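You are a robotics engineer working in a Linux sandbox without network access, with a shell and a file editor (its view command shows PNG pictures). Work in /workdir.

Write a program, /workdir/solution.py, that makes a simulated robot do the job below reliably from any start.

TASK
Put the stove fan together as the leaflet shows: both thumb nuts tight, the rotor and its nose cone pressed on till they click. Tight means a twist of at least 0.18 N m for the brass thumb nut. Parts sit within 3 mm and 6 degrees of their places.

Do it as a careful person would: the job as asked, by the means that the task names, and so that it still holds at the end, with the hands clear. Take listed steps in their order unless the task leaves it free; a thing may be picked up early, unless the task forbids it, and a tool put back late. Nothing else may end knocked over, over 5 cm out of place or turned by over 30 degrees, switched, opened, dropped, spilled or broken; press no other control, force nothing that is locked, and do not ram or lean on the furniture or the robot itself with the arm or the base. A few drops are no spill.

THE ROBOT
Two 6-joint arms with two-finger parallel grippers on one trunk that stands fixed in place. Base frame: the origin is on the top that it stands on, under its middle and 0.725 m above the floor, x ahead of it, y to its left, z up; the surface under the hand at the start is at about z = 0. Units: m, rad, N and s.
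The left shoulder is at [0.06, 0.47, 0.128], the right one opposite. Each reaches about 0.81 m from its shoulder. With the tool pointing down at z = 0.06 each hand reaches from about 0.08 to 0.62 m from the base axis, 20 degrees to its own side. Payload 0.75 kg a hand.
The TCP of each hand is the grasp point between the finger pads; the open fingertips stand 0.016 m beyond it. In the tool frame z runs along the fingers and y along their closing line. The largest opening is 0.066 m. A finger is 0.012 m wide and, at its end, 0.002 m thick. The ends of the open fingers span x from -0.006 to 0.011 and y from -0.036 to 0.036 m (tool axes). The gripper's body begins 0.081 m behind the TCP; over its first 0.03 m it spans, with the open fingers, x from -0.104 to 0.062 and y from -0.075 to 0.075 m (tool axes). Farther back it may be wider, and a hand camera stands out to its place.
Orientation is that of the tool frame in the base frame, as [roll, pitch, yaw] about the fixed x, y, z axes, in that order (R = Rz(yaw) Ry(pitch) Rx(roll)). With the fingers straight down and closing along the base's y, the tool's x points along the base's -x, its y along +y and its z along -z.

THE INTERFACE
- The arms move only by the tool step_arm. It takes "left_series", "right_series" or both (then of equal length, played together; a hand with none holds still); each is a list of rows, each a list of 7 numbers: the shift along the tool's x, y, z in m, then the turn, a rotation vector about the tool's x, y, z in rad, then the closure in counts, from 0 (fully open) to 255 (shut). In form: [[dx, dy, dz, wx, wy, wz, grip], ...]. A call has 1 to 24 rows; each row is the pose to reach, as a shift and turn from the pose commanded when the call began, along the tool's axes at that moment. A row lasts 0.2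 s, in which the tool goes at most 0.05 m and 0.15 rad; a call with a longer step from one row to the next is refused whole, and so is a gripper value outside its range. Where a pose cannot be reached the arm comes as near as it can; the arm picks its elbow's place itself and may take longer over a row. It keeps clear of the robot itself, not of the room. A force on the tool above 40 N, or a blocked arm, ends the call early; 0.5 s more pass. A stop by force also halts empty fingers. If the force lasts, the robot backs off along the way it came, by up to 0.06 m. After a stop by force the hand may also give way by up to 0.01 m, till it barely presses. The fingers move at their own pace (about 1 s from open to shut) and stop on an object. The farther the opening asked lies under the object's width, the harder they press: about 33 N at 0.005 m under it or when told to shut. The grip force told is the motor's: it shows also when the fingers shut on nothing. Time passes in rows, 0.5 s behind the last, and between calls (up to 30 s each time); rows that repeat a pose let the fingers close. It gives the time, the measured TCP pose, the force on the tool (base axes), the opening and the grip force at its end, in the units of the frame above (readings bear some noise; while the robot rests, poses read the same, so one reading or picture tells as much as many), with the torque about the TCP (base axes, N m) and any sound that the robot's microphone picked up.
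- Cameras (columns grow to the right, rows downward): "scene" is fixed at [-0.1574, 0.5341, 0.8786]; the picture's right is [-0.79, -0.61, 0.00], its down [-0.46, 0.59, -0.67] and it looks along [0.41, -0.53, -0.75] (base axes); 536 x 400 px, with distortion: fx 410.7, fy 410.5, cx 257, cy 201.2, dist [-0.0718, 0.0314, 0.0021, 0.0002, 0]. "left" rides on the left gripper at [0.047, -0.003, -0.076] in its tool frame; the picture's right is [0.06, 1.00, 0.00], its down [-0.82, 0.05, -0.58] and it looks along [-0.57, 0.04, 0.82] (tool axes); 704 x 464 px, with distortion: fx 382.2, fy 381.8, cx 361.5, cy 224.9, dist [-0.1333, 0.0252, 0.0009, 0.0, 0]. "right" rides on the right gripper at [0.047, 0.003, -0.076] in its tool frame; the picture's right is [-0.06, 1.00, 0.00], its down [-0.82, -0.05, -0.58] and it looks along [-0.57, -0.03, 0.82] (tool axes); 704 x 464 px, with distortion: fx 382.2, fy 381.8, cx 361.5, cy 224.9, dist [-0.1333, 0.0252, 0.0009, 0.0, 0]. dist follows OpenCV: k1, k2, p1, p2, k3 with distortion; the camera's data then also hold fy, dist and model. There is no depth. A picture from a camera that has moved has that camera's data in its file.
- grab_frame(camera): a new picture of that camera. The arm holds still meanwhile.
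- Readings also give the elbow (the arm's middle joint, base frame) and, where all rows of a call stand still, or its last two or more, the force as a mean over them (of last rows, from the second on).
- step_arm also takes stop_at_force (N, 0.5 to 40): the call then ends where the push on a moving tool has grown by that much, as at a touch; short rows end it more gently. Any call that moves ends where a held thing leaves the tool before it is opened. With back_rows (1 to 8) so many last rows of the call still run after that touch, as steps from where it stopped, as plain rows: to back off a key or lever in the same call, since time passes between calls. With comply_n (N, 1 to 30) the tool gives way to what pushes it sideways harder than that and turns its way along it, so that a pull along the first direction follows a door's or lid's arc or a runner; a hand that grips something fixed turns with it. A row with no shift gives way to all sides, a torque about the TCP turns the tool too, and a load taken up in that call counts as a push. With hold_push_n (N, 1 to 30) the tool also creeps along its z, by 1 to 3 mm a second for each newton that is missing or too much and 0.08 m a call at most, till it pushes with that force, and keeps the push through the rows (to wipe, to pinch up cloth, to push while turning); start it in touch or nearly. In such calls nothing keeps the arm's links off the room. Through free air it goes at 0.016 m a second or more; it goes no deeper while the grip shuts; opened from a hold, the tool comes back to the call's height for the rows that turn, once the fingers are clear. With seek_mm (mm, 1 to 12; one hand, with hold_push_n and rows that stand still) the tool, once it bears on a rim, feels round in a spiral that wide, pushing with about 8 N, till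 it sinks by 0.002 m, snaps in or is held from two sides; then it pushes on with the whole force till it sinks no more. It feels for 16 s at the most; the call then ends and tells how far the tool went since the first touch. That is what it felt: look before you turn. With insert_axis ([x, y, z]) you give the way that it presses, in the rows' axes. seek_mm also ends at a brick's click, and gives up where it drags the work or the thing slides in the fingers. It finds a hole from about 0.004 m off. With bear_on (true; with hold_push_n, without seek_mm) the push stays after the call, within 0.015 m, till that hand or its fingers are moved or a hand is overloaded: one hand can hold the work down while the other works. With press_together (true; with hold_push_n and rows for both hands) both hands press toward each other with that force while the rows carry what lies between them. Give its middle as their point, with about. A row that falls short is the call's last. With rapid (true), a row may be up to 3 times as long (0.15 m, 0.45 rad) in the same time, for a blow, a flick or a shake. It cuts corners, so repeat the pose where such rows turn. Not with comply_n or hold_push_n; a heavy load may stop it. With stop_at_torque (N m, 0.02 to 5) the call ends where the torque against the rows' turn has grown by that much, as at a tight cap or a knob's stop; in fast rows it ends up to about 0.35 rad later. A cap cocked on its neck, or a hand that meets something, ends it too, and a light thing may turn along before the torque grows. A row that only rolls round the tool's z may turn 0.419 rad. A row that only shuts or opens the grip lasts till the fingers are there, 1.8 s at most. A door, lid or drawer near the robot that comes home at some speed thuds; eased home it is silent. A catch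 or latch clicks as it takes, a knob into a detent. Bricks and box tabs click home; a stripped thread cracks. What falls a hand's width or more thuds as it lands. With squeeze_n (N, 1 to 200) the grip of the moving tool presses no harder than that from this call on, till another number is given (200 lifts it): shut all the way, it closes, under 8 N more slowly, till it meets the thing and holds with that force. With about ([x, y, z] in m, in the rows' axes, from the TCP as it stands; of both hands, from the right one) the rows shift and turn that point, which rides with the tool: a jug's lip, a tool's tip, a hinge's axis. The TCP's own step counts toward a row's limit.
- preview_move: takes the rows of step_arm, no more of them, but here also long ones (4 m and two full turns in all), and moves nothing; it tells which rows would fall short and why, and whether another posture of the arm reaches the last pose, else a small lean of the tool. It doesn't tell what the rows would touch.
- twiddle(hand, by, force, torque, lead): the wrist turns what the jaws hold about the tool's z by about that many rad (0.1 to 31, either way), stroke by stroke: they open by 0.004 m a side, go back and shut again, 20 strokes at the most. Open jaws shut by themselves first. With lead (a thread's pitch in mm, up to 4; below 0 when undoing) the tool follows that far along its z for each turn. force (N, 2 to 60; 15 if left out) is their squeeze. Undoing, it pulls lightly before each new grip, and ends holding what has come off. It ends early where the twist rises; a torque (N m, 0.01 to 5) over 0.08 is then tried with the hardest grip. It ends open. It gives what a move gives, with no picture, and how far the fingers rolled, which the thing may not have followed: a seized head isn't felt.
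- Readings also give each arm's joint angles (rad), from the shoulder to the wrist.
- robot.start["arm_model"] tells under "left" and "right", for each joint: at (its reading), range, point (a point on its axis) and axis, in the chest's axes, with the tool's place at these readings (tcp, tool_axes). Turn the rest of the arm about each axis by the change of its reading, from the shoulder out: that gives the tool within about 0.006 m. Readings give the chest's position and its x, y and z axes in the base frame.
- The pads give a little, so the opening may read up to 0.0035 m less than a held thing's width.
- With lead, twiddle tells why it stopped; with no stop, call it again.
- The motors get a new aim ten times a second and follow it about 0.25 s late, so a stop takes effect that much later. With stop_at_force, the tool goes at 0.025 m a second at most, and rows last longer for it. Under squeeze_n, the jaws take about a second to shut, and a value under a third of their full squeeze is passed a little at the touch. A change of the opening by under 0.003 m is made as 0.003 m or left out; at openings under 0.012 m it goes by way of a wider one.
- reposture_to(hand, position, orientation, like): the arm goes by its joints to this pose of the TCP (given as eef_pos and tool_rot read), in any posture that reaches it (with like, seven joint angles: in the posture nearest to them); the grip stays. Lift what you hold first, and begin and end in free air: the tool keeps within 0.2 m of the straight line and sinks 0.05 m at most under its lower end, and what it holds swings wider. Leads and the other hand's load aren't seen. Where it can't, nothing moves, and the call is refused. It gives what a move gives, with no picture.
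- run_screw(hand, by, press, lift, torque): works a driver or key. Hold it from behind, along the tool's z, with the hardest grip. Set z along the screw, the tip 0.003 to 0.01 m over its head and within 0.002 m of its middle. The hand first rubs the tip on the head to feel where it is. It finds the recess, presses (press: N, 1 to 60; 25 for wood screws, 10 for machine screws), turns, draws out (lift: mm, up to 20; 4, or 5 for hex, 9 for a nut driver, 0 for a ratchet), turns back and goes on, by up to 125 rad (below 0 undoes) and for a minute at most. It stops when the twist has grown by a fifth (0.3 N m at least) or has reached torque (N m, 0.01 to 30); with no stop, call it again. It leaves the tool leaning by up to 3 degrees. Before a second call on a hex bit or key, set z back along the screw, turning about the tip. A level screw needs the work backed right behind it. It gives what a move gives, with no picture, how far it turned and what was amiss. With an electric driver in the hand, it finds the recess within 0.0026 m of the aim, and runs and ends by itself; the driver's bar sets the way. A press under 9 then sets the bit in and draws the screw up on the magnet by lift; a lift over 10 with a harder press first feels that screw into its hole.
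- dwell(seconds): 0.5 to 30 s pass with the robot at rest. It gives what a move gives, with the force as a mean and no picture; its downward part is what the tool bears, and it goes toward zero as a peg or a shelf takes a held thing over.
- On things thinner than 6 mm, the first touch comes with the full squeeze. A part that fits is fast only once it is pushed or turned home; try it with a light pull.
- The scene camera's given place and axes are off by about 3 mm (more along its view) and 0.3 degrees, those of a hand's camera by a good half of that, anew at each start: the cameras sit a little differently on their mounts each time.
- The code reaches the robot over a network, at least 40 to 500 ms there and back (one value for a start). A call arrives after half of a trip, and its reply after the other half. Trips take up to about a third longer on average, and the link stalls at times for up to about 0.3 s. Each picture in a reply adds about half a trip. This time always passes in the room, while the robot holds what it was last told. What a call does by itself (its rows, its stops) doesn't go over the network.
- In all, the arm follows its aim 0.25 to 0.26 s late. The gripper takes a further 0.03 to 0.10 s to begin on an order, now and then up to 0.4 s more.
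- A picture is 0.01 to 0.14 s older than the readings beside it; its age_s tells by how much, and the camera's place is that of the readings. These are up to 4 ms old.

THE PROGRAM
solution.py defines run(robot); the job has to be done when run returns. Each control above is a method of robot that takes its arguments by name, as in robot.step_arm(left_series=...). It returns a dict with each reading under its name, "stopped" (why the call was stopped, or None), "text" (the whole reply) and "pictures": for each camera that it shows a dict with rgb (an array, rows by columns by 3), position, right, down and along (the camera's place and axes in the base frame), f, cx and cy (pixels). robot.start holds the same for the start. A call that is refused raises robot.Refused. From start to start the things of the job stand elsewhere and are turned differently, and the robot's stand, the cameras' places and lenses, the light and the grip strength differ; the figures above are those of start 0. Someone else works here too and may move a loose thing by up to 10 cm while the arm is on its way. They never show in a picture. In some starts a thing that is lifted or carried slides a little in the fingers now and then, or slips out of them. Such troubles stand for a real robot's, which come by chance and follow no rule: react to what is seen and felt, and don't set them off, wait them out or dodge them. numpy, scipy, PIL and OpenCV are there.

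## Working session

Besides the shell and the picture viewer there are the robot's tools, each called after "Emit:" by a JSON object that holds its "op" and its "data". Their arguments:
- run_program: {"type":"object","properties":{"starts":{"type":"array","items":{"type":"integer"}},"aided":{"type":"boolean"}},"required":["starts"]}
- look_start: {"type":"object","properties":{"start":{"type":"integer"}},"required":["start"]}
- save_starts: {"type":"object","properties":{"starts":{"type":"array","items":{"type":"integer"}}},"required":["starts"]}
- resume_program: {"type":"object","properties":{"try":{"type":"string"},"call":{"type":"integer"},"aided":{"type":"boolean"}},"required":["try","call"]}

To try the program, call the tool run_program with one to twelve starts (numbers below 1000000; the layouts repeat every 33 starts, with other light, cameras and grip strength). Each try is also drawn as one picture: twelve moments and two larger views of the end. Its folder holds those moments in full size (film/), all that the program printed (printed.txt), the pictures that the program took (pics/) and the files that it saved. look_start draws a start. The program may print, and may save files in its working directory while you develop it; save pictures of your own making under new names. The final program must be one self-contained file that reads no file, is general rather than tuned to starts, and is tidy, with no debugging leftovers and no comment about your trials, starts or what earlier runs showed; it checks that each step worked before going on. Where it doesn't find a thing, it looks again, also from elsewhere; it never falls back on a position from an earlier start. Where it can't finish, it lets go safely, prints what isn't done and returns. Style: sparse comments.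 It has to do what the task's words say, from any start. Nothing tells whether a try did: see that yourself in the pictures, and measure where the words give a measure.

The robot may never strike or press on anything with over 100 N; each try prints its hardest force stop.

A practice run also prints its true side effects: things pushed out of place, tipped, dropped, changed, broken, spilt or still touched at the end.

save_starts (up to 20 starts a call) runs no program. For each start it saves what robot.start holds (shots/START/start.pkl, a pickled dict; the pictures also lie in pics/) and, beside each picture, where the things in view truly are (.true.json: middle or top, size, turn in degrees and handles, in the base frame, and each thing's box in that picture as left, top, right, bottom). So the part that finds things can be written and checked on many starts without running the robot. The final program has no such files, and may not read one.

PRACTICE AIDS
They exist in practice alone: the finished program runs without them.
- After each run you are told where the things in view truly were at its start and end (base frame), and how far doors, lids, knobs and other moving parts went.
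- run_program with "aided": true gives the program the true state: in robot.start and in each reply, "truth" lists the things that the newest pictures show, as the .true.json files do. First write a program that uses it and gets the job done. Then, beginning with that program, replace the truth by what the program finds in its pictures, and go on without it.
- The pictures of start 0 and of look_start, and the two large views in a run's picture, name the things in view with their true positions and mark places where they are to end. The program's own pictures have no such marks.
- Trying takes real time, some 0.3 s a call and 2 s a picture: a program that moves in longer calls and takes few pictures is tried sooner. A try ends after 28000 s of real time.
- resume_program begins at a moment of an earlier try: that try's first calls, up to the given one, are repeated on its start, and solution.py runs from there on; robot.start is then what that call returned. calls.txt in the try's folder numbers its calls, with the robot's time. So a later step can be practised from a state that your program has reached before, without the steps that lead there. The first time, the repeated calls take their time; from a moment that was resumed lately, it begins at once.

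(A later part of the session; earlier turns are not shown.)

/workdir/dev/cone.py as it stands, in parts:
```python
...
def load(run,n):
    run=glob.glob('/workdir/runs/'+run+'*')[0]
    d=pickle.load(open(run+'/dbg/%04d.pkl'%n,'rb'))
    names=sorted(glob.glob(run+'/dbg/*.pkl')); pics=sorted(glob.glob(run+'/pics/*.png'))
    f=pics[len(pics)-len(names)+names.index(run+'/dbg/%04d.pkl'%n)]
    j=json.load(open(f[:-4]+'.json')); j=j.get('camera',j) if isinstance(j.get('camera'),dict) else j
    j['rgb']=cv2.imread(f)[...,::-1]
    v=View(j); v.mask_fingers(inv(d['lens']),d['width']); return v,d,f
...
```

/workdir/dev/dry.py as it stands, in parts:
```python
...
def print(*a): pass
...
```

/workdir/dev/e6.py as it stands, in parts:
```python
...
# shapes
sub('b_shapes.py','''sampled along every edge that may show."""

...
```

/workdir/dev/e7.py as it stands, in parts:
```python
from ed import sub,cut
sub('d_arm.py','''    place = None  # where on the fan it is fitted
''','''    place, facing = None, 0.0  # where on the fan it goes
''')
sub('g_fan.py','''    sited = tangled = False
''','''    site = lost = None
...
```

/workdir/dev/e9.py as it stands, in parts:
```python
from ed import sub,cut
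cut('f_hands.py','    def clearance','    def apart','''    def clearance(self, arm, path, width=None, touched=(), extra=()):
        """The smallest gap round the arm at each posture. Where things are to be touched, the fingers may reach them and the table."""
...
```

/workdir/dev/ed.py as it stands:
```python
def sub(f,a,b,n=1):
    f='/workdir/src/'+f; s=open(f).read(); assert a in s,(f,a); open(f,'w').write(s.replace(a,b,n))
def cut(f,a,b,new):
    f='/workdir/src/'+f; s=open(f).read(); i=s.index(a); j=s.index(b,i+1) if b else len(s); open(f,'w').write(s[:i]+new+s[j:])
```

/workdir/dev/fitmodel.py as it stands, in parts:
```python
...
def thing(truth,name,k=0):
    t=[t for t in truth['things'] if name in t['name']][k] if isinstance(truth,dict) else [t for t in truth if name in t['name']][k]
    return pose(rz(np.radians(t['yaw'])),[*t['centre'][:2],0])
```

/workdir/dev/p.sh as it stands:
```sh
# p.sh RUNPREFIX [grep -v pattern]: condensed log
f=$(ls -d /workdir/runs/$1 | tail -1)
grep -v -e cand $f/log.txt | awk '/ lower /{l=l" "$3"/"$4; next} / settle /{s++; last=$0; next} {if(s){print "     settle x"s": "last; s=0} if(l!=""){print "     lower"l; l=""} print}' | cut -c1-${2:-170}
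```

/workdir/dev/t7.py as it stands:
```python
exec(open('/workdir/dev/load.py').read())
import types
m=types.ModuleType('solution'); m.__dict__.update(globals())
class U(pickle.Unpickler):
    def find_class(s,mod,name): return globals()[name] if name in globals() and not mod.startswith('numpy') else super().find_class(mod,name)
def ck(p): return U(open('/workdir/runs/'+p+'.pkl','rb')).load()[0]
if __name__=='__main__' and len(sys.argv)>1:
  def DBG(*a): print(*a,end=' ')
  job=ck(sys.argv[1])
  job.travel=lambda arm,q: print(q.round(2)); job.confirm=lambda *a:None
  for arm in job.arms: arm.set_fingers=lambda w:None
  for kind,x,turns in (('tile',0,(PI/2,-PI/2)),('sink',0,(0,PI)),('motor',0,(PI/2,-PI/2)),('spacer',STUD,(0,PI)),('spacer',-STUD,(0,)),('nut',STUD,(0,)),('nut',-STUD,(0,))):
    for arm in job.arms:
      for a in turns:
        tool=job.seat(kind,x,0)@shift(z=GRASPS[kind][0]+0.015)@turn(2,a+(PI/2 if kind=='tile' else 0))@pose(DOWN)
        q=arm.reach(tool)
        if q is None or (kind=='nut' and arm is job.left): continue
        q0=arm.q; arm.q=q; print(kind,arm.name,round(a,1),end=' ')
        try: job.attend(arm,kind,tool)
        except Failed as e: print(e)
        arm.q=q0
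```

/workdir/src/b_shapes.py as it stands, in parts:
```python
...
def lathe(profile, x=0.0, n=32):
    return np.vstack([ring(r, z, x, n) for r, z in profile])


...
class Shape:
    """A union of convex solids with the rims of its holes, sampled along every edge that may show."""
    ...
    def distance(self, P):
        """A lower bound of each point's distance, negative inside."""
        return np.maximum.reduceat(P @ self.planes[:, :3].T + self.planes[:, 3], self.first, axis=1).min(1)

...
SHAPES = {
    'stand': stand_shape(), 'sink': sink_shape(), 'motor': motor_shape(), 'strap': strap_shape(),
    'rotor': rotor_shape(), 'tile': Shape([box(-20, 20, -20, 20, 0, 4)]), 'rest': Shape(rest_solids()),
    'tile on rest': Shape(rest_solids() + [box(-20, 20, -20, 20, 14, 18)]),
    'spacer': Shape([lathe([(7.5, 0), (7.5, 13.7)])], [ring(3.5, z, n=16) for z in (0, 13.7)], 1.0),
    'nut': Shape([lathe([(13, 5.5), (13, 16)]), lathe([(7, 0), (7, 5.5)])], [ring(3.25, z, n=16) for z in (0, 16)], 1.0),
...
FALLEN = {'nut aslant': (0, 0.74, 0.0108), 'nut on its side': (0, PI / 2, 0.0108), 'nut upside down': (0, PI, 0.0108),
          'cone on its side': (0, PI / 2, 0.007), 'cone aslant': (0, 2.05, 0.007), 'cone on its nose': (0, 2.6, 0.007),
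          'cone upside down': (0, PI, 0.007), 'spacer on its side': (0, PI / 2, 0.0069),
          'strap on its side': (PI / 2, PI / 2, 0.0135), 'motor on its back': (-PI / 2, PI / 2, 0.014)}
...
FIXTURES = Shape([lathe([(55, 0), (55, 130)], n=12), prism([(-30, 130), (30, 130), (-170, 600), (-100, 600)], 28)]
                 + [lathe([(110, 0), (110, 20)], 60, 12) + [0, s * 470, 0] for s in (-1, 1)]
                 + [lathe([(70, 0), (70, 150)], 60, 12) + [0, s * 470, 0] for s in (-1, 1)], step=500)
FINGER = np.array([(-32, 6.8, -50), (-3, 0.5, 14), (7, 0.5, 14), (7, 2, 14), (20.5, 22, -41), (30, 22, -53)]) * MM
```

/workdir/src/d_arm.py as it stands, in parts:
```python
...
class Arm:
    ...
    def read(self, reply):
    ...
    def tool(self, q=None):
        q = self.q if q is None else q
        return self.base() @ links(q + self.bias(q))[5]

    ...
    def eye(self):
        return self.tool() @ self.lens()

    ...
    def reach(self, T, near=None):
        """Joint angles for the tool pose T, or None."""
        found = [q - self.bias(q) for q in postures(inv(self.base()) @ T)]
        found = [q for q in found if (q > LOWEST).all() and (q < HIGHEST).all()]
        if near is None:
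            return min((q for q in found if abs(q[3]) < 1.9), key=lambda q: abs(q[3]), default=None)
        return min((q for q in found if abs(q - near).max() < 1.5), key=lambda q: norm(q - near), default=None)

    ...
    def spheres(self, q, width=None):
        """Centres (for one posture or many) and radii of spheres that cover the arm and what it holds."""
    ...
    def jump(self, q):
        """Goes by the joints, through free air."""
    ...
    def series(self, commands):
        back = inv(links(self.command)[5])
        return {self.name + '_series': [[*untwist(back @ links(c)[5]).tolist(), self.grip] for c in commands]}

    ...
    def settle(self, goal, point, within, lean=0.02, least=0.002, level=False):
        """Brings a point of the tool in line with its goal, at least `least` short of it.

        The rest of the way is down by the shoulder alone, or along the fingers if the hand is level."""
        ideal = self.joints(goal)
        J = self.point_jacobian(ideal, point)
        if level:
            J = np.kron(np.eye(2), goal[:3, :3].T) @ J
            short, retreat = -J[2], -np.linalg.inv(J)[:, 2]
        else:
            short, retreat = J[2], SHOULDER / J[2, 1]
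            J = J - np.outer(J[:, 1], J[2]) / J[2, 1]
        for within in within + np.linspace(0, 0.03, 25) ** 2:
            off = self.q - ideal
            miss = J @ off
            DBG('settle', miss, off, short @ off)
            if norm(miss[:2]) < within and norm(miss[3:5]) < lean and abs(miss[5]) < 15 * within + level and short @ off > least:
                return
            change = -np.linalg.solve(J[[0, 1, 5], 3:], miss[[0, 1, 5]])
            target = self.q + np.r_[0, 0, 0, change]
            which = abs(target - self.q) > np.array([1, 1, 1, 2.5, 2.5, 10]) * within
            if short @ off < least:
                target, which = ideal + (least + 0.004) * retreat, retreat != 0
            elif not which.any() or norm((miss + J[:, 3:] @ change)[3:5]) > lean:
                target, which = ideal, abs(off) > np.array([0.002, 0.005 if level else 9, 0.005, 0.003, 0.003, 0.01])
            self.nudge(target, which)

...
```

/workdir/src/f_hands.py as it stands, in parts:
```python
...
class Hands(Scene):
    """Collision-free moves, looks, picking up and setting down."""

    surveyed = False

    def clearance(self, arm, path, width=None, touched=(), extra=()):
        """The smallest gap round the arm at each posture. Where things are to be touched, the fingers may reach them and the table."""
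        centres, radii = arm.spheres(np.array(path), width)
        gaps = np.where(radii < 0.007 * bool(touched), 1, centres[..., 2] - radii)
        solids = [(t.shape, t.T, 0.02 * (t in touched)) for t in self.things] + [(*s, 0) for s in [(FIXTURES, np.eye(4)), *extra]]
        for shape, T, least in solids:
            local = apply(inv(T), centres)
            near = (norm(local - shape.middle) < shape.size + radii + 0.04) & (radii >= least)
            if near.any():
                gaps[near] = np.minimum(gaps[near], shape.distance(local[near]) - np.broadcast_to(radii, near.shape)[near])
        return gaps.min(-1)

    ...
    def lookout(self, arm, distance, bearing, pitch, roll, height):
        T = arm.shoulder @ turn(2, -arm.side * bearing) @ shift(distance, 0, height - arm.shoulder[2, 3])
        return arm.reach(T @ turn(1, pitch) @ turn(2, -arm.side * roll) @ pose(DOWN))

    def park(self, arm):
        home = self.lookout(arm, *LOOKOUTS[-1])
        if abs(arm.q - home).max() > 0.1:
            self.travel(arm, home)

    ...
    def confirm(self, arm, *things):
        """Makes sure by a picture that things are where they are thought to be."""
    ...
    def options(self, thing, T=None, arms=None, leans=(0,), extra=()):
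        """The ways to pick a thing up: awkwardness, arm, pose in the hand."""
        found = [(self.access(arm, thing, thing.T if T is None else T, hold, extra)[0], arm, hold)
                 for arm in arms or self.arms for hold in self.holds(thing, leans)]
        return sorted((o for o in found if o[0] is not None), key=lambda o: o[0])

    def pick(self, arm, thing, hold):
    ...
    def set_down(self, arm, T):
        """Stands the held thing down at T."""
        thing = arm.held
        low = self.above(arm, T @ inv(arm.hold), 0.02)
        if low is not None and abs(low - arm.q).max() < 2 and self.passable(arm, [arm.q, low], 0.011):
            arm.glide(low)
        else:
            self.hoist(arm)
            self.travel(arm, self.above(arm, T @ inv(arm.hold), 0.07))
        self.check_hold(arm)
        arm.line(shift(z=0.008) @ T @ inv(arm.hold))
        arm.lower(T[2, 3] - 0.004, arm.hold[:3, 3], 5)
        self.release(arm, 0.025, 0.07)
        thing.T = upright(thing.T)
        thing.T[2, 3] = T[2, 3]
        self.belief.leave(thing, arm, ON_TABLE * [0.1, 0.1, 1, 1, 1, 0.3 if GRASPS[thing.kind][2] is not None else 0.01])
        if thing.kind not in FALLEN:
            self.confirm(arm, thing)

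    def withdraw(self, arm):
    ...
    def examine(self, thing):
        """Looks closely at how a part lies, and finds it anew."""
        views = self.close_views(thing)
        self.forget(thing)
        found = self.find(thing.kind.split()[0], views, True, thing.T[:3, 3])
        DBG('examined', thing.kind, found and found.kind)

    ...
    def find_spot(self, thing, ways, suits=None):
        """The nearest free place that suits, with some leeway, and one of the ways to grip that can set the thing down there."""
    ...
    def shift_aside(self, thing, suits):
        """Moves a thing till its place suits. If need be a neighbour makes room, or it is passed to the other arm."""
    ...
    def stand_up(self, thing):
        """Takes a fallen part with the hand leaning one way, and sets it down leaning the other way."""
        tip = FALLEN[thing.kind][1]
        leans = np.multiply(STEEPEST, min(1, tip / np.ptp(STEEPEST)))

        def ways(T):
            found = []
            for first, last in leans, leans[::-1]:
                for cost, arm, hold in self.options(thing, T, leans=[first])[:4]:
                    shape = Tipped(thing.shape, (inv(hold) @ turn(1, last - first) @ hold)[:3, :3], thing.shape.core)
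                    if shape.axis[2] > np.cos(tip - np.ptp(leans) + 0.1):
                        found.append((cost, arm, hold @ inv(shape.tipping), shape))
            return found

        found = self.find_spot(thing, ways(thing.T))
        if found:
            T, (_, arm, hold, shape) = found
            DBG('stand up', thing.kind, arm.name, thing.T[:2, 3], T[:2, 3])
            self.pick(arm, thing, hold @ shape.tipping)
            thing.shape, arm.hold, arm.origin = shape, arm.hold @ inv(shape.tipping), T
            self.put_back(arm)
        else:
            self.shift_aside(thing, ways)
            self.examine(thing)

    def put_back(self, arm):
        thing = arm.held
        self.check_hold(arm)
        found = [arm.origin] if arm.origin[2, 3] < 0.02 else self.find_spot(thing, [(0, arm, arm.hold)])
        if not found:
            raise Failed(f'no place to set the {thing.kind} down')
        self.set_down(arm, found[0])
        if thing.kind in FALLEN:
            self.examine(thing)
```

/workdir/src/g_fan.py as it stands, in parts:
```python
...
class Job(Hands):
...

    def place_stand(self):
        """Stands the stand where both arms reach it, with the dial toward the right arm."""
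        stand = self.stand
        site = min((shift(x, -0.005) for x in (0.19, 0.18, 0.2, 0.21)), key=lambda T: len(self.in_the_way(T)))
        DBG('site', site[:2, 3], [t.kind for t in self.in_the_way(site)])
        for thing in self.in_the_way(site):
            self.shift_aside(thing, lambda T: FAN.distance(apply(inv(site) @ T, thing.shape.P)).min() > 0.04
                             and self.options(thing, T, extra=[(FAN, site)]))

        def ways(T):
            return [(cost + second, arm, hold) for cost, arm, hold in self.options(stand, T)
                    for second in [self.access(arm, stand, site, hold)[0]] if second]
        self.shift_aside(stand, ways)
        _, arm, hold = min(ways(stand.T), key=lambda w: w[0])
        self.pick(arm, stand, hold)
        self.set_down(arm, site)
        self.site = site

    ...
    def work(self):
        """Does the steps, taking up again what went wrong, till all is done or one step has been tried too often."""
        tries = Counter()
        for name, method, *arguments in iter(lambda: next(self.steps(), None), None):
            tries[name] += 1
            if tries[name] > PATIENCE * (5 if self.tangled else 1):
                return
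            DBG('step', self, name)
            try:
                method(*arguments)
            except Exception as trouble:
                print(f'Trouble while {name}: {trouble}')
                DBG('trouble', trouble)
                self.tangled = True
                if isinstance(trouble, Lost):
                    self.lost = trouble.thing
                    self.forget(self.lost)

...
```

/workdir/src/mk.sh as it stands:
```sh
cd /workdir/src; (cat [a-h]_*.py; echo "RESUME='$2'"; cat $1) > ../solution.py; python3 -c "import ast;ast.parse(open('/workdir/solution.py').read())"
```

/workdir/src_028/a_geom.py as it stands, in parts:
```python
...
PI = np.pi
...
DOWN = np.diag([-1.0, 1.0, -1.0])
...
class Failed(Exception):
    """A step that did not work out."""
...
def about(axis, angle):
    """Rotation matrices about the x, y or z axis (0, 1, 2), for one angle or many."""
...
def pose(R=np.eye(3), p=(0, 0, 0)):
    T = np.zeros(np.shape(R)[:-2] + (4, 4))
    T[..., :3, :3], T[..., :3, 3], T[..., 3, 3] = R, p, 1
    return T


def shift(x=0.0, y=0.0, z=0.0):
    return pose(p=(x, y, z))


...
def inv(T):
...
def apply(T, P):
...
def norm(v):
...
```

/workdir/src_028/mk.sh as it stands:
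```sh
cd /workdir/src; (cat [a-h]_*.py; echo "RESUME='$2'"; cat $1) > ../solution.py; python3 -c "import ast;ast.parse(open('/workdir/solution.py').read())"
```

```bash
cd /workdir/dev; sh p.sh 029_start2 150 | sed -n -e '/lay cone 5 call/,/Trouble/p' -e '/call 748/,/Trouble/p' ; grep -A3 -B8 "stopped in row 3" ../runs/029_start2/log.txt | head -12 | cut -c1-220;  python3 - <<'E'
import sys; sys.argv=sys.argv[:1]
exec(open('/workdir/dev/t7.py').read())
L=np.loadtxt('/workdir/runs/029_start2/lag.txt')
job=ck('029_start2/ck0748')
for lo,hi in ((260,266),(770,783),(976,980)):
  for r in L[(L[:,0]>=lo)&(L[:,0]<=hi)]:
    arm=job.left if r[1]>0 else job.right; q=r[2:8]; T=arm.tool(q)
    print(int(r[0]),q.round(2).tolist(),'tip',apply(T,np.array([0.002,0,0.015]))*1e3,'xz %.2f'%T[2,0],'box',apply(T,np.array([[-.104,0,-.081],[.062,0,-.081]]))[:,2]*1e3,'F',r[26:29],(r[29:32]*10))
E
```

```text
===== lay cone 5 call 255
260 look right cone 0.42 rotor 0.75
262 look right cone 0.38 rotor 0.84
     settle x1:    264 settle [ 0.4 -0.8 -0.  -1.6 -1.8  3.6] [ -0.4 -59.5  -2.8  -4.2   1.    0.1] 6.7
     lower 6.9/0.0
   [265] right hand out of reach, approached as far as the arm can: row 10 (row 10: the arm would meet the robot's body; short by 0.003 m and 0.017 ra
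     lower 3.2/31.2
Trouble while lay cone 5: the cone cannot be reached by the fingers
===== standing the spacer up call 748
 748 stand up spacer on its side left [129.  274.7] [130. 240.]
753 look left spacer on its side 0.75
755 look left spacer on its side 0.79
   [757] left hand out of reach, approached as far as the arm can: row 11 (row 11: the arm would meet the robot's body; short by 0.005 m and 0.0 rad)
     settle x1:    757 settle [ -5.6   7.8   0.   56.8 -26.2  -3.3] [-52.2 -71.1 -12.5 -59.2  57.7  32.1] 14.9
   [758] left hand out of reach, approached as far as the arm can: row 1 (row 1: the arm would meet the robot's body; short by 0.01 m and 0.017 rad)
     settle x1:    758 settle [ -5.6   7.8   0.   56.9 -26.3  -3.2] [-52.1 -71.1 -12.5 -59.1  57.7  32.1] 14.9
   [759] left hand out of reach, approached as far as the arm can: row 1 (row 1: the arm would meet the robot's body; short by 0.012 m and 0.017 rad)
     settle x1:    759 settle [ -5.6   7.8   0.   56.9 -26.3  -3.2] [-52.1 -71.1 -12.5 -59.1  57.7  32.1] 14.9
   [760] left hand out of reach, approached as far as the arm can: row 1 (row 1: the arm would meet the robot's body; short by 0.012 m and 0.017 rad)
     settle x1:    760 settle [ -5.6   7.8   0.   56.9 -26.3  -3.2] [-52.1 -71.1 -12.5 -59.1  57.7  32.1] 14.9
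   [761] left hand out of reach, approached as far as the arm can: row 1 (row 1: the arm would meet the robot's body; short by 0.012 m and 0.017 rad)
     settle x1:    761 settle [ -5.6   7.8   0.   56.9 -26.3  -3.2] [-52.1 -71.1 -12.5 -59.1  57.7  32.1] 14.9
   [762] left hand out of reach, approached as far as the arm can: row 1 (row 1: the arm would meet the robot's body; short by 0.012 m and 0.017 rad)
     settle x1:    762 settle [ -5.6   7.8   0.   56.9 -26.3  -3.2] [-52.1 -71.1 -12.5 -59.1  57.7  32.1] 14.9
   [763] left hand out of reach, approached as far as the arm can: row 1 (row 1: the arm would meet the robot's body; short by 0.012 m and 0.017 rad)
     settle x1:    763 settle [ -5.6   7.8   0.   56.9 -26.3  -3.2] [-52.1 -71.1 -12.5 -59.1  57.7  32.1] 14.9
   [764] left hand out of reach, approached as far as the arm can: row 1 (row 1: the arm would meet the robot's body; short by 0.013 m and 0.017 rad)
     settle x1:    764 settle [ -5.6   7.8   0.   56.9 -26.3  -3.2] [-52.1 -71.1 -12.5 -59.1  57.7  32.1] 14.9
   [765] left hand out of reach, approached as far as the arm can: row 1 (row 1: the arm would meet the robot's body; short by 0.012 m and 0.017 rad)
     settle x1:    765 settle [ -5.6   7.8   0.   56.9 -26.3  -3.2] [-52.1 -71.1 -12.5 -59.1  57.7  32.1] 14.9
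   [766] left hand out of reach, approached as far as the arm can: row 1 (row 1: the arm would meet the robot's body; short by 0.012 m and 0.017 rad)
     settle x1:    766 settle [ -5.6   7.8   0.   56.9 -26.3  -3.2] [-52.1 -71.1 -12.5 -59.1  57.7  32.1] 14.9
   [767] left hand out of reach, approached as far as the arm can: row 1 (row 1: the arm would meet the robot's body; short by 0.012 m and 0.017 rad)
     settle x1:    767 settle [ -5.6   7.8   0.   56.9 -26.3  -3.2] [-52.1 -71.1 -12.5 -59.1  57.7  32.1] 14.9
   [768] left hand out of reach, approached as far as the arm can: row 1 (row 1: the arm would meet the robot's body; short by 0.013 m and 0.017 rad)
     settle x1:    768 settle [ -5.6   7.8   0.   56.9 -26.3  -3.2] [-52.1 -71.1 -12.5 -59.1  57.7  32.1] 14.9
   [769] left hand out of reach, approached as far as the arm can: row 1 (row 1: the arm would meet the robot's body; short by 0.012 m and 0.017 rad)
     settle x1:    769 settle [ -5.6   7.8   0.   56.9 -26.3  -3.2] [-52.1 -71.1 -12.5 -59.1  57.7  32.1] 14.9
   [770] left hand out of reach, approached as far as the arm can: row 1 (row 1: the arm would meet the robot's body; short by 0.013 m and 0.017 rad)
     settle x1:    770 settle [ -5.6   7.8   0.   56.8 -26.2  -3.2] [-52.1 -71.  -12.5 -59.1  57.6  32.1] 14.9
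   [771] left hand out of reach, approached as far as the arm can: row 1 (row 1: the arm would meet the robot's body; short by 0.013 m and 0.017 rad)
     settle x1:    771 settle [ -5.6   7.8   0.   56.8 -26.2  -3.2] [-52.1 -71.  -12.5 -59.1  57.6  32.1] 14.9
   [772] left hand out of reach, approached as far as the arm can: row 1 (row 1: the arm would meet the robot's body; short by 0.012 m and 0.017 rad)
     settle x1:    772 settle [ -5.6   7.8   0.   56.8 -26.2  -3.2] [-52.1 -71.  -12.5 -59.1  57.6  32.1] 14.9
   [773] left hand out of reach, approached as far as the arm can: row 1 (row 1: the arm would meet the robot's body; short by 0.012 m and 0.035 rad)
     settle x1:    773 settle [ -5.6   7.8   0.   56.8 -26.2  -3.2] [-52.1 -71.  -12.5 -59.1  57.6  32.1] 14.9
   [774] left hand out of reach, approached as far as the arm can: row 1 (row 1: the arm would meet the robot's body; short by 0.012 m and 0.035 rad)
     settle x1:    774 settle [ -5.6   7.8   0.   56.8 -26.2  -3.2] [-52.1 -71.  -12.5 -59.1  57.6  32.1] 14.9
   [775] left hand out of reach, approached as far as the arm can: row 1 (row 1: the arm would meet the robot's body; short by 0.012 m and 0.035 rad)
     settle x1:    775 settle [ -5.6   7.8   0.   56.8 -26.2  -3.2] [-52.1 -71.  -12.5 -59.1  57.6  32.1] 14.9
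   [776] left hand out of reach, approached as far as the arm can: row 1 (row 1: the arm would meet the robot's body; short by 0.013 m and 0.035 rad)
     settle x1:    776 settle [ -5.6   7.8   0.   56.8 -26.2  -3.2] [-52.1 -71.  -12.5 -59.1  57.6  32.1] 14.9
   [777] left hand out of reach, approached as far as the arm can: row 1 (row 1: the arm would meet the robot's body; short by 0.012 m and 0.035 rad)
     settle x1:    777 settle [ -5.6   7.8   0.   56.8 -26.2  -3.2] [-52.1 -71.  -12.5 -59.1  57.6  32.1] 14.9
   [778] left hand out of reach, approached as far as the arm can: row 1 (row 1: the arm would meet the robot's body; short by 0.012 m and 0.035 rad)
     settle x1:    778 settle [ -5.6   7.8   0.   56.8 -26.2  -3.2] [-52.1 -71.  -12.5 -59.1  57.6  32.1] 14.9
   [779] left hand out of reach, approached as far as the arm can: row 1 (row 1: the arm would meet the robot's body; short by 0.012 m and 0.035 rad)
     settle x1:    779 settle [ -5.6   7.8   0.   56.8 -26.2  -3.2] [-52.1 -71.  -12.5 -59.1  57.6  32.1] 14.9
   [780] left hand out of reach, approached as far as the arm can: row 1 (row 1: the arm would meet the robot's body; short by 0.013 m and 0.035 rad)
     settle x1:    780 settle [ -5.6   7.8   0.   56.8 -26.2  -3.2] [-52.1 -71.  -12.5 -59.1  57.6  32.1] 14.9
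   [781] left hand out of reach, approached as far as the arm can: row 1 (row 1: the arm would meet the robot's body; short by 0.013 m and 0.035 rad)
     settle x1:    781 settle [ -5.6   7.8   0.   56.8 -26.2  -3.2] [-52.1 -71.  -12.5 -59.1  57.6  32.1] 14.9
   [782] left hand out of reach, approached as far as the arm can: row 1 (row 1: the arm would meet the robot's body; short by 0.012 m and 0.035 rad)
     lower 14.5/0.0
   [783] left hand out of reach, approached as far as the arm can: row 9 (row 9: the arm would meet the robot's body; short by 0.004 m and 0.017 rad)
     lower 14.2/56.8
Trouble while standing the spacer up: the spacer on its side cannot be reached by the fingers
970 REFUSED reposture_to it found no way there; nothing moved
   [970] left hand out of reach, approached as far as the arm can: row 23 (row 23: the arm would meet the robot's body; short by 0.004 m and 0.07 rad)
   [971] left hand out of reach, approached as far as the arm can: row 1 (row 1: the arm would meet the robot's body; short by 0.003 m and 0.052 rad)
972 look left spacer on its side 0.89 rest 0.81 tile 0.87 motor 0.86
   [973] left hand out of reach, approached as far as the arm can: row 13 (row 13: the arm would meet the robot's body; short by 0.004 m and 0.035 rad)
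974 look left spacer on its side 0.83 strap 0.83 rest 0.78 tile 0.85 motor 0.87
   976 settle [ 20.7  33.    0.  404.5 -50.6   8.5] [ 122.6 -178.   -36.3 -216.2   40.2  545.5] 20.5
   [977] left hand out of reach, approached as far as the arm can: row 2 (row 2: the arm would meet the robot's body; short by 0.006 m and 0.017 rad)
   [977] stopped in row 3 (left hand): the force on the tool passed its limit at 47 N (the readings are from after the stop); the commanded pose is now the measured one
Trouble while standing the spacer up: the left arm was stopped: stopped in row 3 (left hand): the force on the tool passed its limit at 47 N (the readings are from after the stop); the commanded pose is now the measured 
   at finish:639 < send:655 < nudge:715 < settle:743 < descend:765 < pick:1341 Failed
===== getting the hands clear call 977
261 [-0.37, 0.13, 2.45, 0.57, 1.36, -2.77] tip [ 206.  -417.6   33.3] xz -0.79 box [175.9  44.3] F [0.4 0.1 2.1] [0.1 1.  0.4]
263 [-0.37, 0.13, 2.45, 0.57, 1.36, -2.77] tip [ 206.  -417.5   33.3] xz -0.79 box [175.8  44.2] F [ 0.5 -1.3  2.2] [1.1 0.9 0.7]
264 [-0.27, 0.13, 2.56, 0.67, 1.2, -2.82] tip [ 195.3 -388.8   11.9] xz -0.77 box [154.6  27.3] F [ 0.2 -0.7  2.1] [0.8 0.4 0.6]
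265 [-0.27, 0.15, 2.56, 0.68, 1.2, -2.82] tip [ 192.5 -387.4    8.2] xz -0.78 box [150.9  21.6] F [ 1.5 -2.7  5.1] [-0.3  0.7  0.8]
266 [-0.27, 0.15, 2.56, 0.69, 1.2, -2.82] tip [ 193.6 -386.7    8.5] xz -0.78 box [151.2  21.8] F [ 0.9 -0.3  3.7] [-0.2 -0.1 -0.6]
770 [-1.93, -0.19, 2.72, 0.88, 0.9, 0.8] tip [122.4 272.5  19.9] xz 0.61 box [ 32.1 132.6] F [-0.3 -0.6  3.8] [ 0.9 -0.9  0.9]
771 [-1.93, -0.19, 2.72, 0.88, 0.9, 0.8] tip [122.4 272.5  19.9] xz 0.61 box [ 32.1 132.6] F [-1.6 -1.   3.2] [ 0.6 -1.   0.6]
772 [-1.93, -0.19, 2.72, 0.88, 0.9, 0.8] tip [122.4 272.5  19.9] xz 0.61 box [ 32.1 132.6] F [-0.9 -1.3  3.5] [ 0.4 -1.4  1. ]
773 [-1.93, -0.19, 2.72, 0.88, 0.9, 0.8] tip [122.4 272.5  19.9] xz 0.61 box [ 32.1 132.6] F [-0.9 -1.   2.6] [ 0.6 -1.2  1. ]
774 [-1.93, -0.19, 2.72, 0.88, 0.9, 0.8] tip [122.4 272.5  19.9] xz 0.61 box [ 32.1 132.6] F [-0.7 -0.5  3.3] [ 0.6 -1.1  1. ]
775 [-1.93, -0.19, 2.72, 0.88, 0.9, 0.8] tip [122.4 272.5  19.9] xz 0.61 box [ 32.1 132.6] F [-0.5  0.2  4.1] [ 0.8 -1.   1.2]
776 [-1.93, -0.19, 2.72, 0.88, 0.9, 0.8] tip [122.4 272.5  19.9] xz 0.61 box [ 32.1 132.6] F [-1.1  0.2  2.7] [ 0.6 -0.9  0.7]
777 [-1.93, -0.19, 2.72, 0.88, 0.9, 0.8] tip [122.4 272.5  19.9] xz 0.61 box [ 32.1 132.6] F [-1.9  0.3  2.9] [ 0.5 -0.8  0.9]
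778 [-1.93, -0.19, 2.72, 0.88, 0.9, 0.8] tip [122.4 272.5  19.9] xz 0.61 box [ 32.1 132.6] F [-1.6  0.   3.4] [ 0.8 -1.   0.6]
779 [-1.93, -0.19, 2.72, 0.88, 0.9, 0.8] tip [122.4 272.5  19.9] xz 0.61 box [ 32.1 132.6] F [-1.9 -0.1  3.3] [ 1.2 -1.   1.2]
780 [-1.93, -0.19, 2.72, 0.88, 0.9, 0.8] tip [122.4 272.5  19.9] xz 0.61 box [ 32.1 132.6] F [-0.2  0.1  2.8] [ 0.5 -1.   0.5]
781 [-1.93, -0.19, 2.72, 0.88, 0.9, 0.8] tip [122.4 272.5  19.9] xz 0.61 box [ 32.1 132.6] F [-1.4  0.4  2.8] [ 0.9 -1.2  1. ]
782 [-1.93, -0.19, 2.72, 0.88, 0.9, 0.8] tip [122.5 272.6  19.9] xz 0.61 box [ 32.1 132.6] F [-1.5  0.   3.3] [ 0.4 -0.9  0.8]
783 [-1.93, -0.19, 2.72, 0.88, 0.9, 0.79] tip [122.7 273.2  19.6] xz 0.61 box [ 31.8 132.3] F [-0.5  0.2  0.9] [ 0.2 -0.8  0. ]
976 [-1.96, -0.09, 2.7, 0.88, 1.07, -2.22] tip [137.7 293.2  23.5] xz -0.68 box [162.4  49.6] F [-6.8  7.5 23.5] [-2.1  1.2 -0.4]
978 [0.0, -0.42, 1.82, 0.04, 1.81, -0.17] tip [ 257.5 -471.1  266.6] xz 0.10 box [352.1 367.9] F [-0.4 -0.2 -1. ] [ 0.4 -1.1  0. ]
979 [0.0, -0.42, 1.82, 0.04, 1.81, -0.17] tip [ 257.5 -471.1  266.6] xz 0.10 box [352.1 367.9] F [-0.7  0.2 -0.1] [ 0.4 -1.1  0.1]
980 [-1.96, -0.1, 2.71, 0.89, 1.06, -2.23] tip [139.5 294.   23.3] xz -0.68 box [162.7  49.3] F [-0.4  2.4 -0.7] [-0.5  0.2 -0.1]
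```

```bash
cd /workdir/dev; python3 - <<'E'
import sys,re; sys.argv=sys.argv[:1]
exec(open('/workdir/dev/t7.py').read())
job=ck('029_start2/ck0000')
for f in sorted(glob.glob('/workdir/runs/02[5-9]*/log.txt')):
    L=np.loadtxt(f.replace('log.txt','lag.txt')); last=None
    for l in open(f):
        m=re.match(r'\s*\[(\d+)\] (\w+) hand out of reach.*?\(row \d+: (.*?)[;)]',l)
        if m:
            r=L[L[:,0]==int(m[1])]
            if not len(r): continue
            q=r[0,2:8]
            if last is not None and abs(q-last).max()<0.02: continue
            last=q; arm=getattr(job,m[2]); c,rad=arm.spheres(q,0.045); d=FIXTURES.distance(c)-rad; k=np.argsort(d)[:2]
            print(f[14:26],m[1],m[2],m[3][:30],q.round(2).tolist(),[(round(d[i]*1e3),((c[i]-arm.shoulder[:3,3]*[1,1,0])*1e3).round().astype(int).tolist(),round(rad[i]*1e3)) for i in k])
E
cp /workdir/start0/pics/000_scene.png /workdir/view/m1.png
```

```text
029_start2/l 161 left the arm would meet the robot's [-0.06, -0.13, 2.7, -0.84, 1.21, 2.63] [(16, [92, -57, 130], 22), (20, [103, -41, 106], 22)]
029_start2/l 265 right the arm would meet the robot's [-0.27, 0.15, 2.56, 0.68, 1.2, -2.82] [(23, [143, 18, 53], 14), (25, [149, 8, 39], 14)]
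029_start2/l 338 right the arm would meet the robot's [0.33, -0.35, 2.53, 0.05, 1.15, -1.27] [(32, [123, 61, 54], 2), (32, [123, 57, 54], 2)]
029_start2/l 757 left the arm would meet the robot's [-1.93, -0.19, 2.72, 0.88, 0.9, 0.8] [(31, [-3, -124, 102], 22), (36, [16, -148, 70], 14)]
029_start2/l 865 left the arm would meet the robot's [-2.32, -0.07, 2.63, 0.79, 1.27, -2.6] [(33, [-61, -111, 110], 22), (33, [-43, -116, 134], 22)]
029_start2/l 868 left the arm would meet the robot's [-2.29, -0.08, 2.63, 0.79, 1.25, -2.58] [(33, [-39, -117, 134], 22), (33, [-57, -112, 111], 22)]
029_start2/l 970 left the arm would meet the robot's [-2.21, -0.14, 2.6, 0.7, 1.3, -2.23] [(32, [-46, -114, 138], 22), (38, [-27, -124, 159], 22)]
029_start2/l 973 left the arm would meet the robot's [-2.12, -0.13, 2.63, 0.72, 1.24, -2.14] [(30, [-27, -116, 133], 22), (37, [-8, -129, 153], 22)]
029_start2/l 986 left the arm would meet the robot's [-2.24, -0.14, 2.62, 0.75, 1.27, -2.39] [(33, [-49, -113, 129], 22), (35, [-31, -121, 151], 22)]
029_start2/l 1006 left the arm would meet the robot's [-2.26, -0.04, 2.6, 0.82, 1.26, -2.6] [(39, [-14, -156, 69], 10), (42, [-1, -161, 62], 8)]
```

View /workdir/runs/029_start2/film.png

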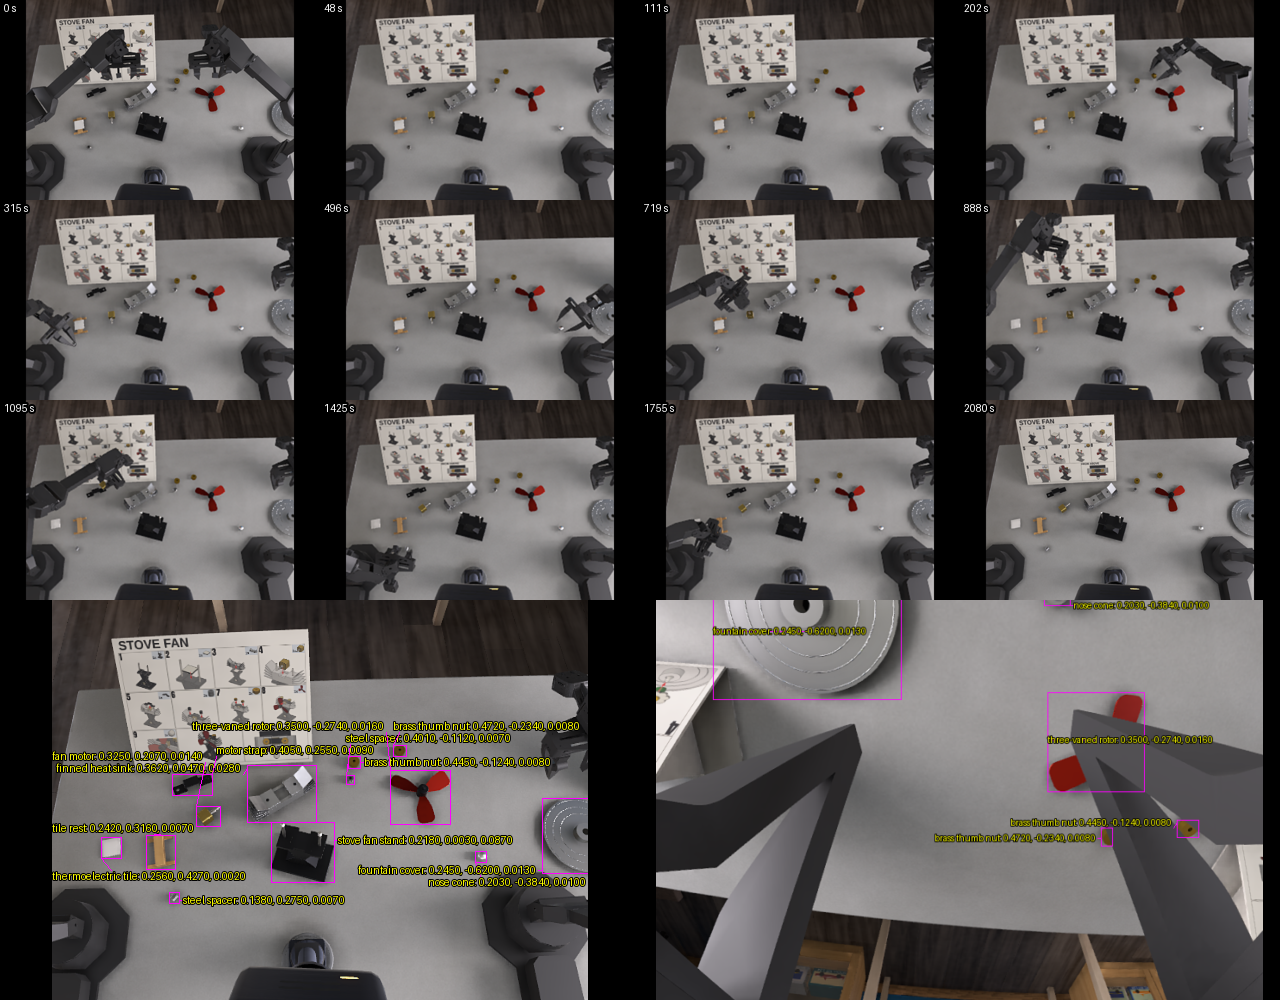

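```bash
cd /workdir/src; cat > tail_guard.py <<'E'
import pickle
def DBG(*a): pass
def run(robot):
    job=Job(robot); rng=np.random.default_rng(1); out=[]
    for a in job.arms: job.park(a)
    arm=job.left
    for part in range(2):
        arm.jump(job.lookout(arm,(0.3,0.38)[part],(0.7,1.2)[part],0,0,0.2)); n=0
        while n<(420,200)[part]:
            if part==0: r,b=rng.uniform(0.11,0.28),rng.uniform(-0.2,1.6); p=arm.shoulder[:2,3]+r*np.array([np.cos(b),-np.sin(b)])
            else: p=rng.uniform([0.03,-0.03],[0.18,0.2])
            T=pose(about(2,rng.uniform(-PI,PI))@DOWN@about(1,rng.choice([0,0,0.25,-0.25,0.45,-0.45,0.65,-0.92])),(*p,rng.choice([0.015,0.015,rng.uniform(0.02,0.22)])))
            q=arm.reach(T)
            if q is None or abs(q[5]-arm.q[5])>2.8 or abs(q[3])>1.3: continue
            c,rad=arm.spheres(q); d=(FIXTURES.distance(c)-rad).min()
            if not 0<d<0.06: continue
            mid=[arm.reach(shift(z=0.1)@T,q)]
            if mid[0] is None: continue
            rows=arm.series([arm.q+(mid[0]-arm.q)*[0,0,0,0,0,1],mid[0],q])
            r=robot.preview_move(**rows); n+=1
            out.append((part,q,r['text']))
    pickle.dump(out,open('guard.pkl','wb'))
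    print(out[0][2][:300])
E
sh mk.sh tail_guard.py
```

```text
(no output)
```

Emit:
{"op": "run_program", "data": {"starts": [2]}}

```text
start 2: the program ran to its end; ended at 324 s after 624 calls; force stops 0; side effects: none; picture: runs/030_start2/film.png
truly, at the start (base frame, m): stove fan stand middle [0.218, 0.003, 0.087], turned 73.0 degrees; thermoelectric tile middle [0.242, 0.316, 0.016], turned -81.0 degrees; finned heat sink middle [0.362, 0.047, 0.028], turned -58.0 degrees; fan motor middle [0.27, 0.175, 0.014], turned -86.0 degrees; motor strap middle [0.405, 0.255, 0.009], turned 111.0 degrees; steel spacer middle [0.144, 0.268, 0.007], turned 53.0 degrees; steel spacer middle [0.401, -0.112, 0.007], turned 60.0 degrees; brass thumb nut middle [0.445, -0.124, 0.008], turned 36.0 degrees; brass thumb nut middle [0.495, -0.17, 0.008], turned -8.0 degrees; three-vaned rotor middle [0.35, -0.274, 0.016], turned 92.0 degrees; nose cone middle [0.203, -0.384, 0.01], turned 125.0 degrees; leaflet middle [0.569, 0.184, 0.118], turned -89.0 degrees; tile rest middle [0.242, 0.316, 0.007], turned -81.0 degrees
truly, at the end (base frame, m): stove fan stand middle [0.218, 0.003, 0.087], turned 73.0 degrees; thermoelectric tile middle [0.242, 0.316, 0.016], turned -81.0 degrees; finned heat sink middle [0.362, 0.047, 0.028], turned -58.0 degrees; fan motor middle [0.27, 0.175, 0.014], turned -86.0 degrees; motor strap middle [0.405, 0.255, 0.009], turned 111.0 degrees; steel spacer middle [0.144, 0.268, 0.007], turned 53.0 degrees; steel spacer middle [0.401, -0.112, 0.007], turned 60.0 degrees; brass thumb nut middle [0.445, -0.124, 0.008], turned 36.0 degrees; brass thumb nut middle [0.495, -0.17, 0.008], turned -8.0 degrees; three-vaned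 rotor middle [0.35, -0.274, 0.016], turned 92.0 degrees; nose cone middle [0.203, -0.384, 0.01], turned 125.0 degrees; tile rest middle [0.242, 0.316, 0.007], turned -81.0 degrees; fountain cover middle [0.245, -0.62, 0.013], turned -90.0 degrees; leaflet middle [0.569, 0.184, 0.118], turned -89.0 degrees
every row is in reach
```

```bash
cd /workdir/dev; cat > guard.py <<'E'
import sys,re; sys.argv=sys.argv[:1]
exec(open('/workdir/dev/t7.py').read())
job=ck('029_start2/ck0000'); arm=job.left
G=pickle.load(open('/workdir/runs/030_start2/guard.pkl','rb'))
print(Counter((p,re.sub(r'[\d.]+','#',t)[:90]) for p,q,t in G).most_common(8))
for part in (0,1):
    D=[(q,'row 3' in t) for p,q,t in G if p==part and ('row 3' in t or 'every' in t) and 'row 1' not in t]
    c,rad=arm.spheres(np.array([q for q,_ in D]),0.066); bad=np.array([b for _,b in D])
    d=np.array([(FIXTURES.distance(x)-rad).min() for x in c])
    print(part,'bad',np.histogram(d[bad],np.arange(-0.04,0.065,0.005))[0],'\n   ok',np.histogram(d[~bad],np.arange(-0.04,0.065,0.005))[0])
    if part==0:
        C=c-arm.shoulder[:3,3]*[1,1,0]; best=[]
        for r1,z1,r2,z2,sq in product(np.arange(0.09,0.16,0.005),np.arange(0.0,0.12,0.01),np.arange(0.06,0.125,0.005),(0.13,0.16,0.2,0.3),(0,)):
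            r=norm(C[...,:2]) if not sq else abs(C[...,:2]).max(-1)
            e=(np.minimum(np.maximum(r-r1,C[...,2]-z1),np.maximum(r-r2,C[...,2]-z2))-rad).min(1)
            best.append((((e>0)&bad).sum()*3+((e<0)&~bad).sum(),((e>0)&bad).sum(),round(r1,3),round(z1,3),round(r2,3),z2,sq))
        for b in sorted(best)[:6]: print(*b)
        print(bad.sum(),len(bad))
E
python3 guard.py
```

```text
[((0, 'every row is in reach'), 310), ((1, 'every row is in reach'), 196), ((0, "left hand would fall short: row # (row #: the arm would meet the robot's body; short by # "), 101), ((0, 'left hand would fall short: row #, # (row #: joint # at its end (# is at the shoulder); sh'), 9), ((1, 'left hand would fall short: row #, # (row #: joint # at its end (# is at the shoulder); sh'), 3), ((1, "left hand would fall short: row # (row #: the arm would meet the robot's body; short by # "), 1)]
0 bad [ 0  0  0  0  0  0  0  0 32 21 14 18 13  3  0  0  0  0  0  0] 
   ok [ 0  0  0  0  0  0  0  0 10 10  9 14 32 35 37 36 31 37 30 29]
52 3 0.115 0.09 0.06 0.13 0
52 3 0.115 0.09 0.06 0.16 0
52 3 0.115 0.09 0.065 0.13 0
52 3 0.115 0.09 0.065 0.16 0
52 3 0.115 0.09 0.07 0.13 0
52 3 0.115 0.09 0.075 0.13 0
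101 411
1 bad [0 0 0 0 0 0 0 0 1 0 0 0 0 0 0 0 0 0 0 0] 
   ok [ 0  0  0  0  0  0  0  0  9 14 16 19 20 18 22 11 18 13 20 16]
```

```bash
cd /workdir/dev; cat >> guard.py <<'E'
R=np.array([[-0.06, -0.13, 2.7, -0.84, 1.21, 2.63],[-0.27, 0.15, 2.56, 0.68, 1.2, -2.82],[0.33, -0.35, 2.53, 0.05, 1.15, -1.27],[-1.93, -0.19, 2.72, 0.88, 0.9, 0.8],[-2.32, -0.07, 2.63, 0.79, 1.27, -2.6],[-2.21, -0.14, 2.6, 0.7, 1.3, -2.23],[-2.26, -0.04, 2.6, 0.82, 1.26, -2.6]])
D=[(q,'row 3' in t) for p,q,t in G if p==0 and ('row 3' in t or 'every' in t) and 'row 1' not in t]
Q=np.vstack([[q for q,_ in D],R]); bad=np.r_[[b for _,b in D],[True]*len(R)]
c,rad=arm.spheres(Q,0.066); C=c-arm.shoulder[:3,3]*[1,1,0]; r=norm(C[...,:2])
for r1,z1,r2,z2 in ((0.115,0.09,0.07,0.15),(0.115,0.09,0.1,0.15),(0.12,0.09,0.1,0.15),(0.125,0.09,0.1,0.15)):
    e=(np.minimum(np.maximum(r-r1,C[...,2]-z1),np.maximum(r-r2,C[...,2]-z2))-rad).min(1)
    print(r1,r2,e[-7:]*1e3,np.sort(e[:-7][bad[:-7]])[-8:]*1e3,((e<0.008)&~bad).sum())
E
python3 guard.py | tail -4
```

```text
0.115 0.07 [-10.   -0.8   2.7 -10.3  -1.6   1.3  -0.2] [-3.2 -2.3 -1.7 -1.1 -0.3  0.7  4.7  5.1] 98
0.115 0.1 [-12.   -0.8   2.7 -10.3  -1.6   1.   -0.2] [-3.5 -3.2 -1.7 -1.1 -0.3  0.7  4.7  5.1] 121
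0.12 0.1 [-15.   -5.8  -2.3 -10.3  -6.1  -2.7  -3.1] [-6.7 -6.6 -6.1 -5.4 -4.5 -4.3 -0.3  0.1] 140
0.125 0.1 [-20.  -10.8  -4.9 -10.3 -11.1  -7.   -3.1] [-10.2 -10.2  -9.5  -9.3  -8.4  -6.6  -5.3  -4.9] 159
```

```bash
cd /workdir/dev; cat > e10.py <<'E'
from ed import sub,cut
sub('b_shapes.py',"FINGER = ","KEEP_OUT = Shape([lathe([(116, 0), (116, 90)], 60) + [0, s * 470, 0] for s in (-1, 1)], step=500)  # round the arms' feet\nFINGER = ")
sub('f_hands.py',"        solids = [(t.shape, t.T, 0.02 * (t in touched)) for t in self.things] + [(*s, 0) for s in [(FIXTURES, np.eye(4)), *extra]]\n",
"""        solids = [(t.shape, t.T, 0.02 * (t in touched)) for t in self.things]
        solids += [(shape, T, 0) for shape, T in [(FIXTURES, np.eye(4)), (KEEP_OUT, np.eye(4)), *extra]]
""")
sub('d_arm.py',"""            miss = J @ off
""","""            if abs(off).max() > 0.15:
                raise Failed(f'the {self.name} arm does not get to its goal')
            miss = J @ off
""")
sub('f_hands.py','''        if thing.kind not in FALLEN:
            self.confirm(arm, thing)
''','''        if thing.shape is SHAPES[thing.kind]:
            self.confirm(arm, thing)
        else:
            self.examine(thing)
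''')
sub('f_hands.py','''        if thing.kind in FALLEN:
            self.examine(thing)
''','')
sub('f_hands.py','''            self.shift_aside(thing, ways)
            self.examine(thing)
''','''            self.shift_aside(thing, ways)
''')
sub('f_hands.py',"if shape.axis[2] > np.cos(tip - np.ptp(leans) + 0.1):","if shape.axis[2] > np.cos(tip - np.ptp(leans) + 0.1) or thing.kind == 'spacer on its side':")
cut('f_hands.py',"        found = self.find_spot(thing, ways(thing.T))","    def put_back",'''        self.shift_aside(thing, ways)
        found = self.find_spot(thing, ways(thing.T))
        if not found:
            raise Failed(f'no room to turn the {thing.kind} over')
        T, (_, arm, hold, shape) = found
        DBG('stand up', thing.kind, arm.name, thing.T[:2, 3], T[:2, 3])
        self.pick(arm, thing, hold @ shape.tipping)
        thing.shape, arm.hold, arm.origin = shape, arm.hold @ inv(shape.tipping), T
        self.set_down(arm, T)

''')
sub('f_hands.py',"    surveyed = False\n","    surveyed = False\n    whim = 0.0  # how freely the hands choose among ways to grip\n")
sub('f_hands.py',"        return sorted((o for o in found if o[0] is not None), key=lambda o: o[0])","        return sorted(((cost + self.chance.uniform(0, self.whim), *way) for cost, *way in found if cost), key=lambda o: o[0])")
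sub('g_fan.py',"                self.tangled = True\n","                self.tangled, self.whim = True, min(self.whim + 0.1, 0.5)\n")
sub('g_fan.py','''    def place_stand''','''    def place_stand''')
E
python3 e10.py;  export OMP_NUM_THREADS=1 OPENBLAS_NUM_THREADS=1;  Q=1 timeout 550 python3 dry.py plain 0 66 > /tmp/d1.txt 2>&1 &  Q=1 timeout 550 python3 dry.py drop 100 150 > /tmp/d2.txt 2>&1; wait; cat /tmp/d1.txt; echo; cat /tmp/d2.txt; cd ../src; sh mk.sh tail_dev.py
```

```text
28 ok 19s move stand l 0 [226  22]>[220  90]; move spacer l 0.25 [116  34]>[340 150]; TROUBLE no free way for the left arm @route<travel<set_down<move; move spacer r 0.25 [116  34]>[ 100 -210]; move tile l 0.25 [181 378]>[280 360]; move motor l 0 [309 231]>[310 240]; move strap l 0.25 [358  45]>[370  30]

111 FAIL fitting the strap 13s move sink l 0 [184  74]>[160 180]; DROPPED strap [86 24]; TROUBLE no way to move the strap @shift_aside<bring<fit_part<work
123 FAIL setting up the stand 20s move sink l 0.25 [ 94 100]>[100 120]; DROPPED sink [88  6]; move spacer r 0 [291 -29]>[ 310 -120]; TROUBLE no way to move the sink @shift_aside<place_stand<work
129 FAIL fitting the motor 13s move spacer l 0 [178  74]>[190 120]; move spacer l 0 [240  22]>[340  60]; move nut r 0 [292 -18]>[340 -90]; DROPPED motor [307  72]; TROUBLE no way to move the motor @shift_aside<bring<fit_part<work
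133 FAIL standing the spacer up 17s move cone r 0 [150 -96]>[ 130 -150]; DROPPED spacer on its side [270 -55]; TROUBLE no way to move the spacer on its side @shift_aside<stand_up<work
145 FAIL standing the spacer up 7s DROPPED spacer on its side [ 336 -126]; up spacer on its side r [ 336 -126]>[ 340 -150]; up spacer on its side r [ 340 -150]>[ 340 -150]
```

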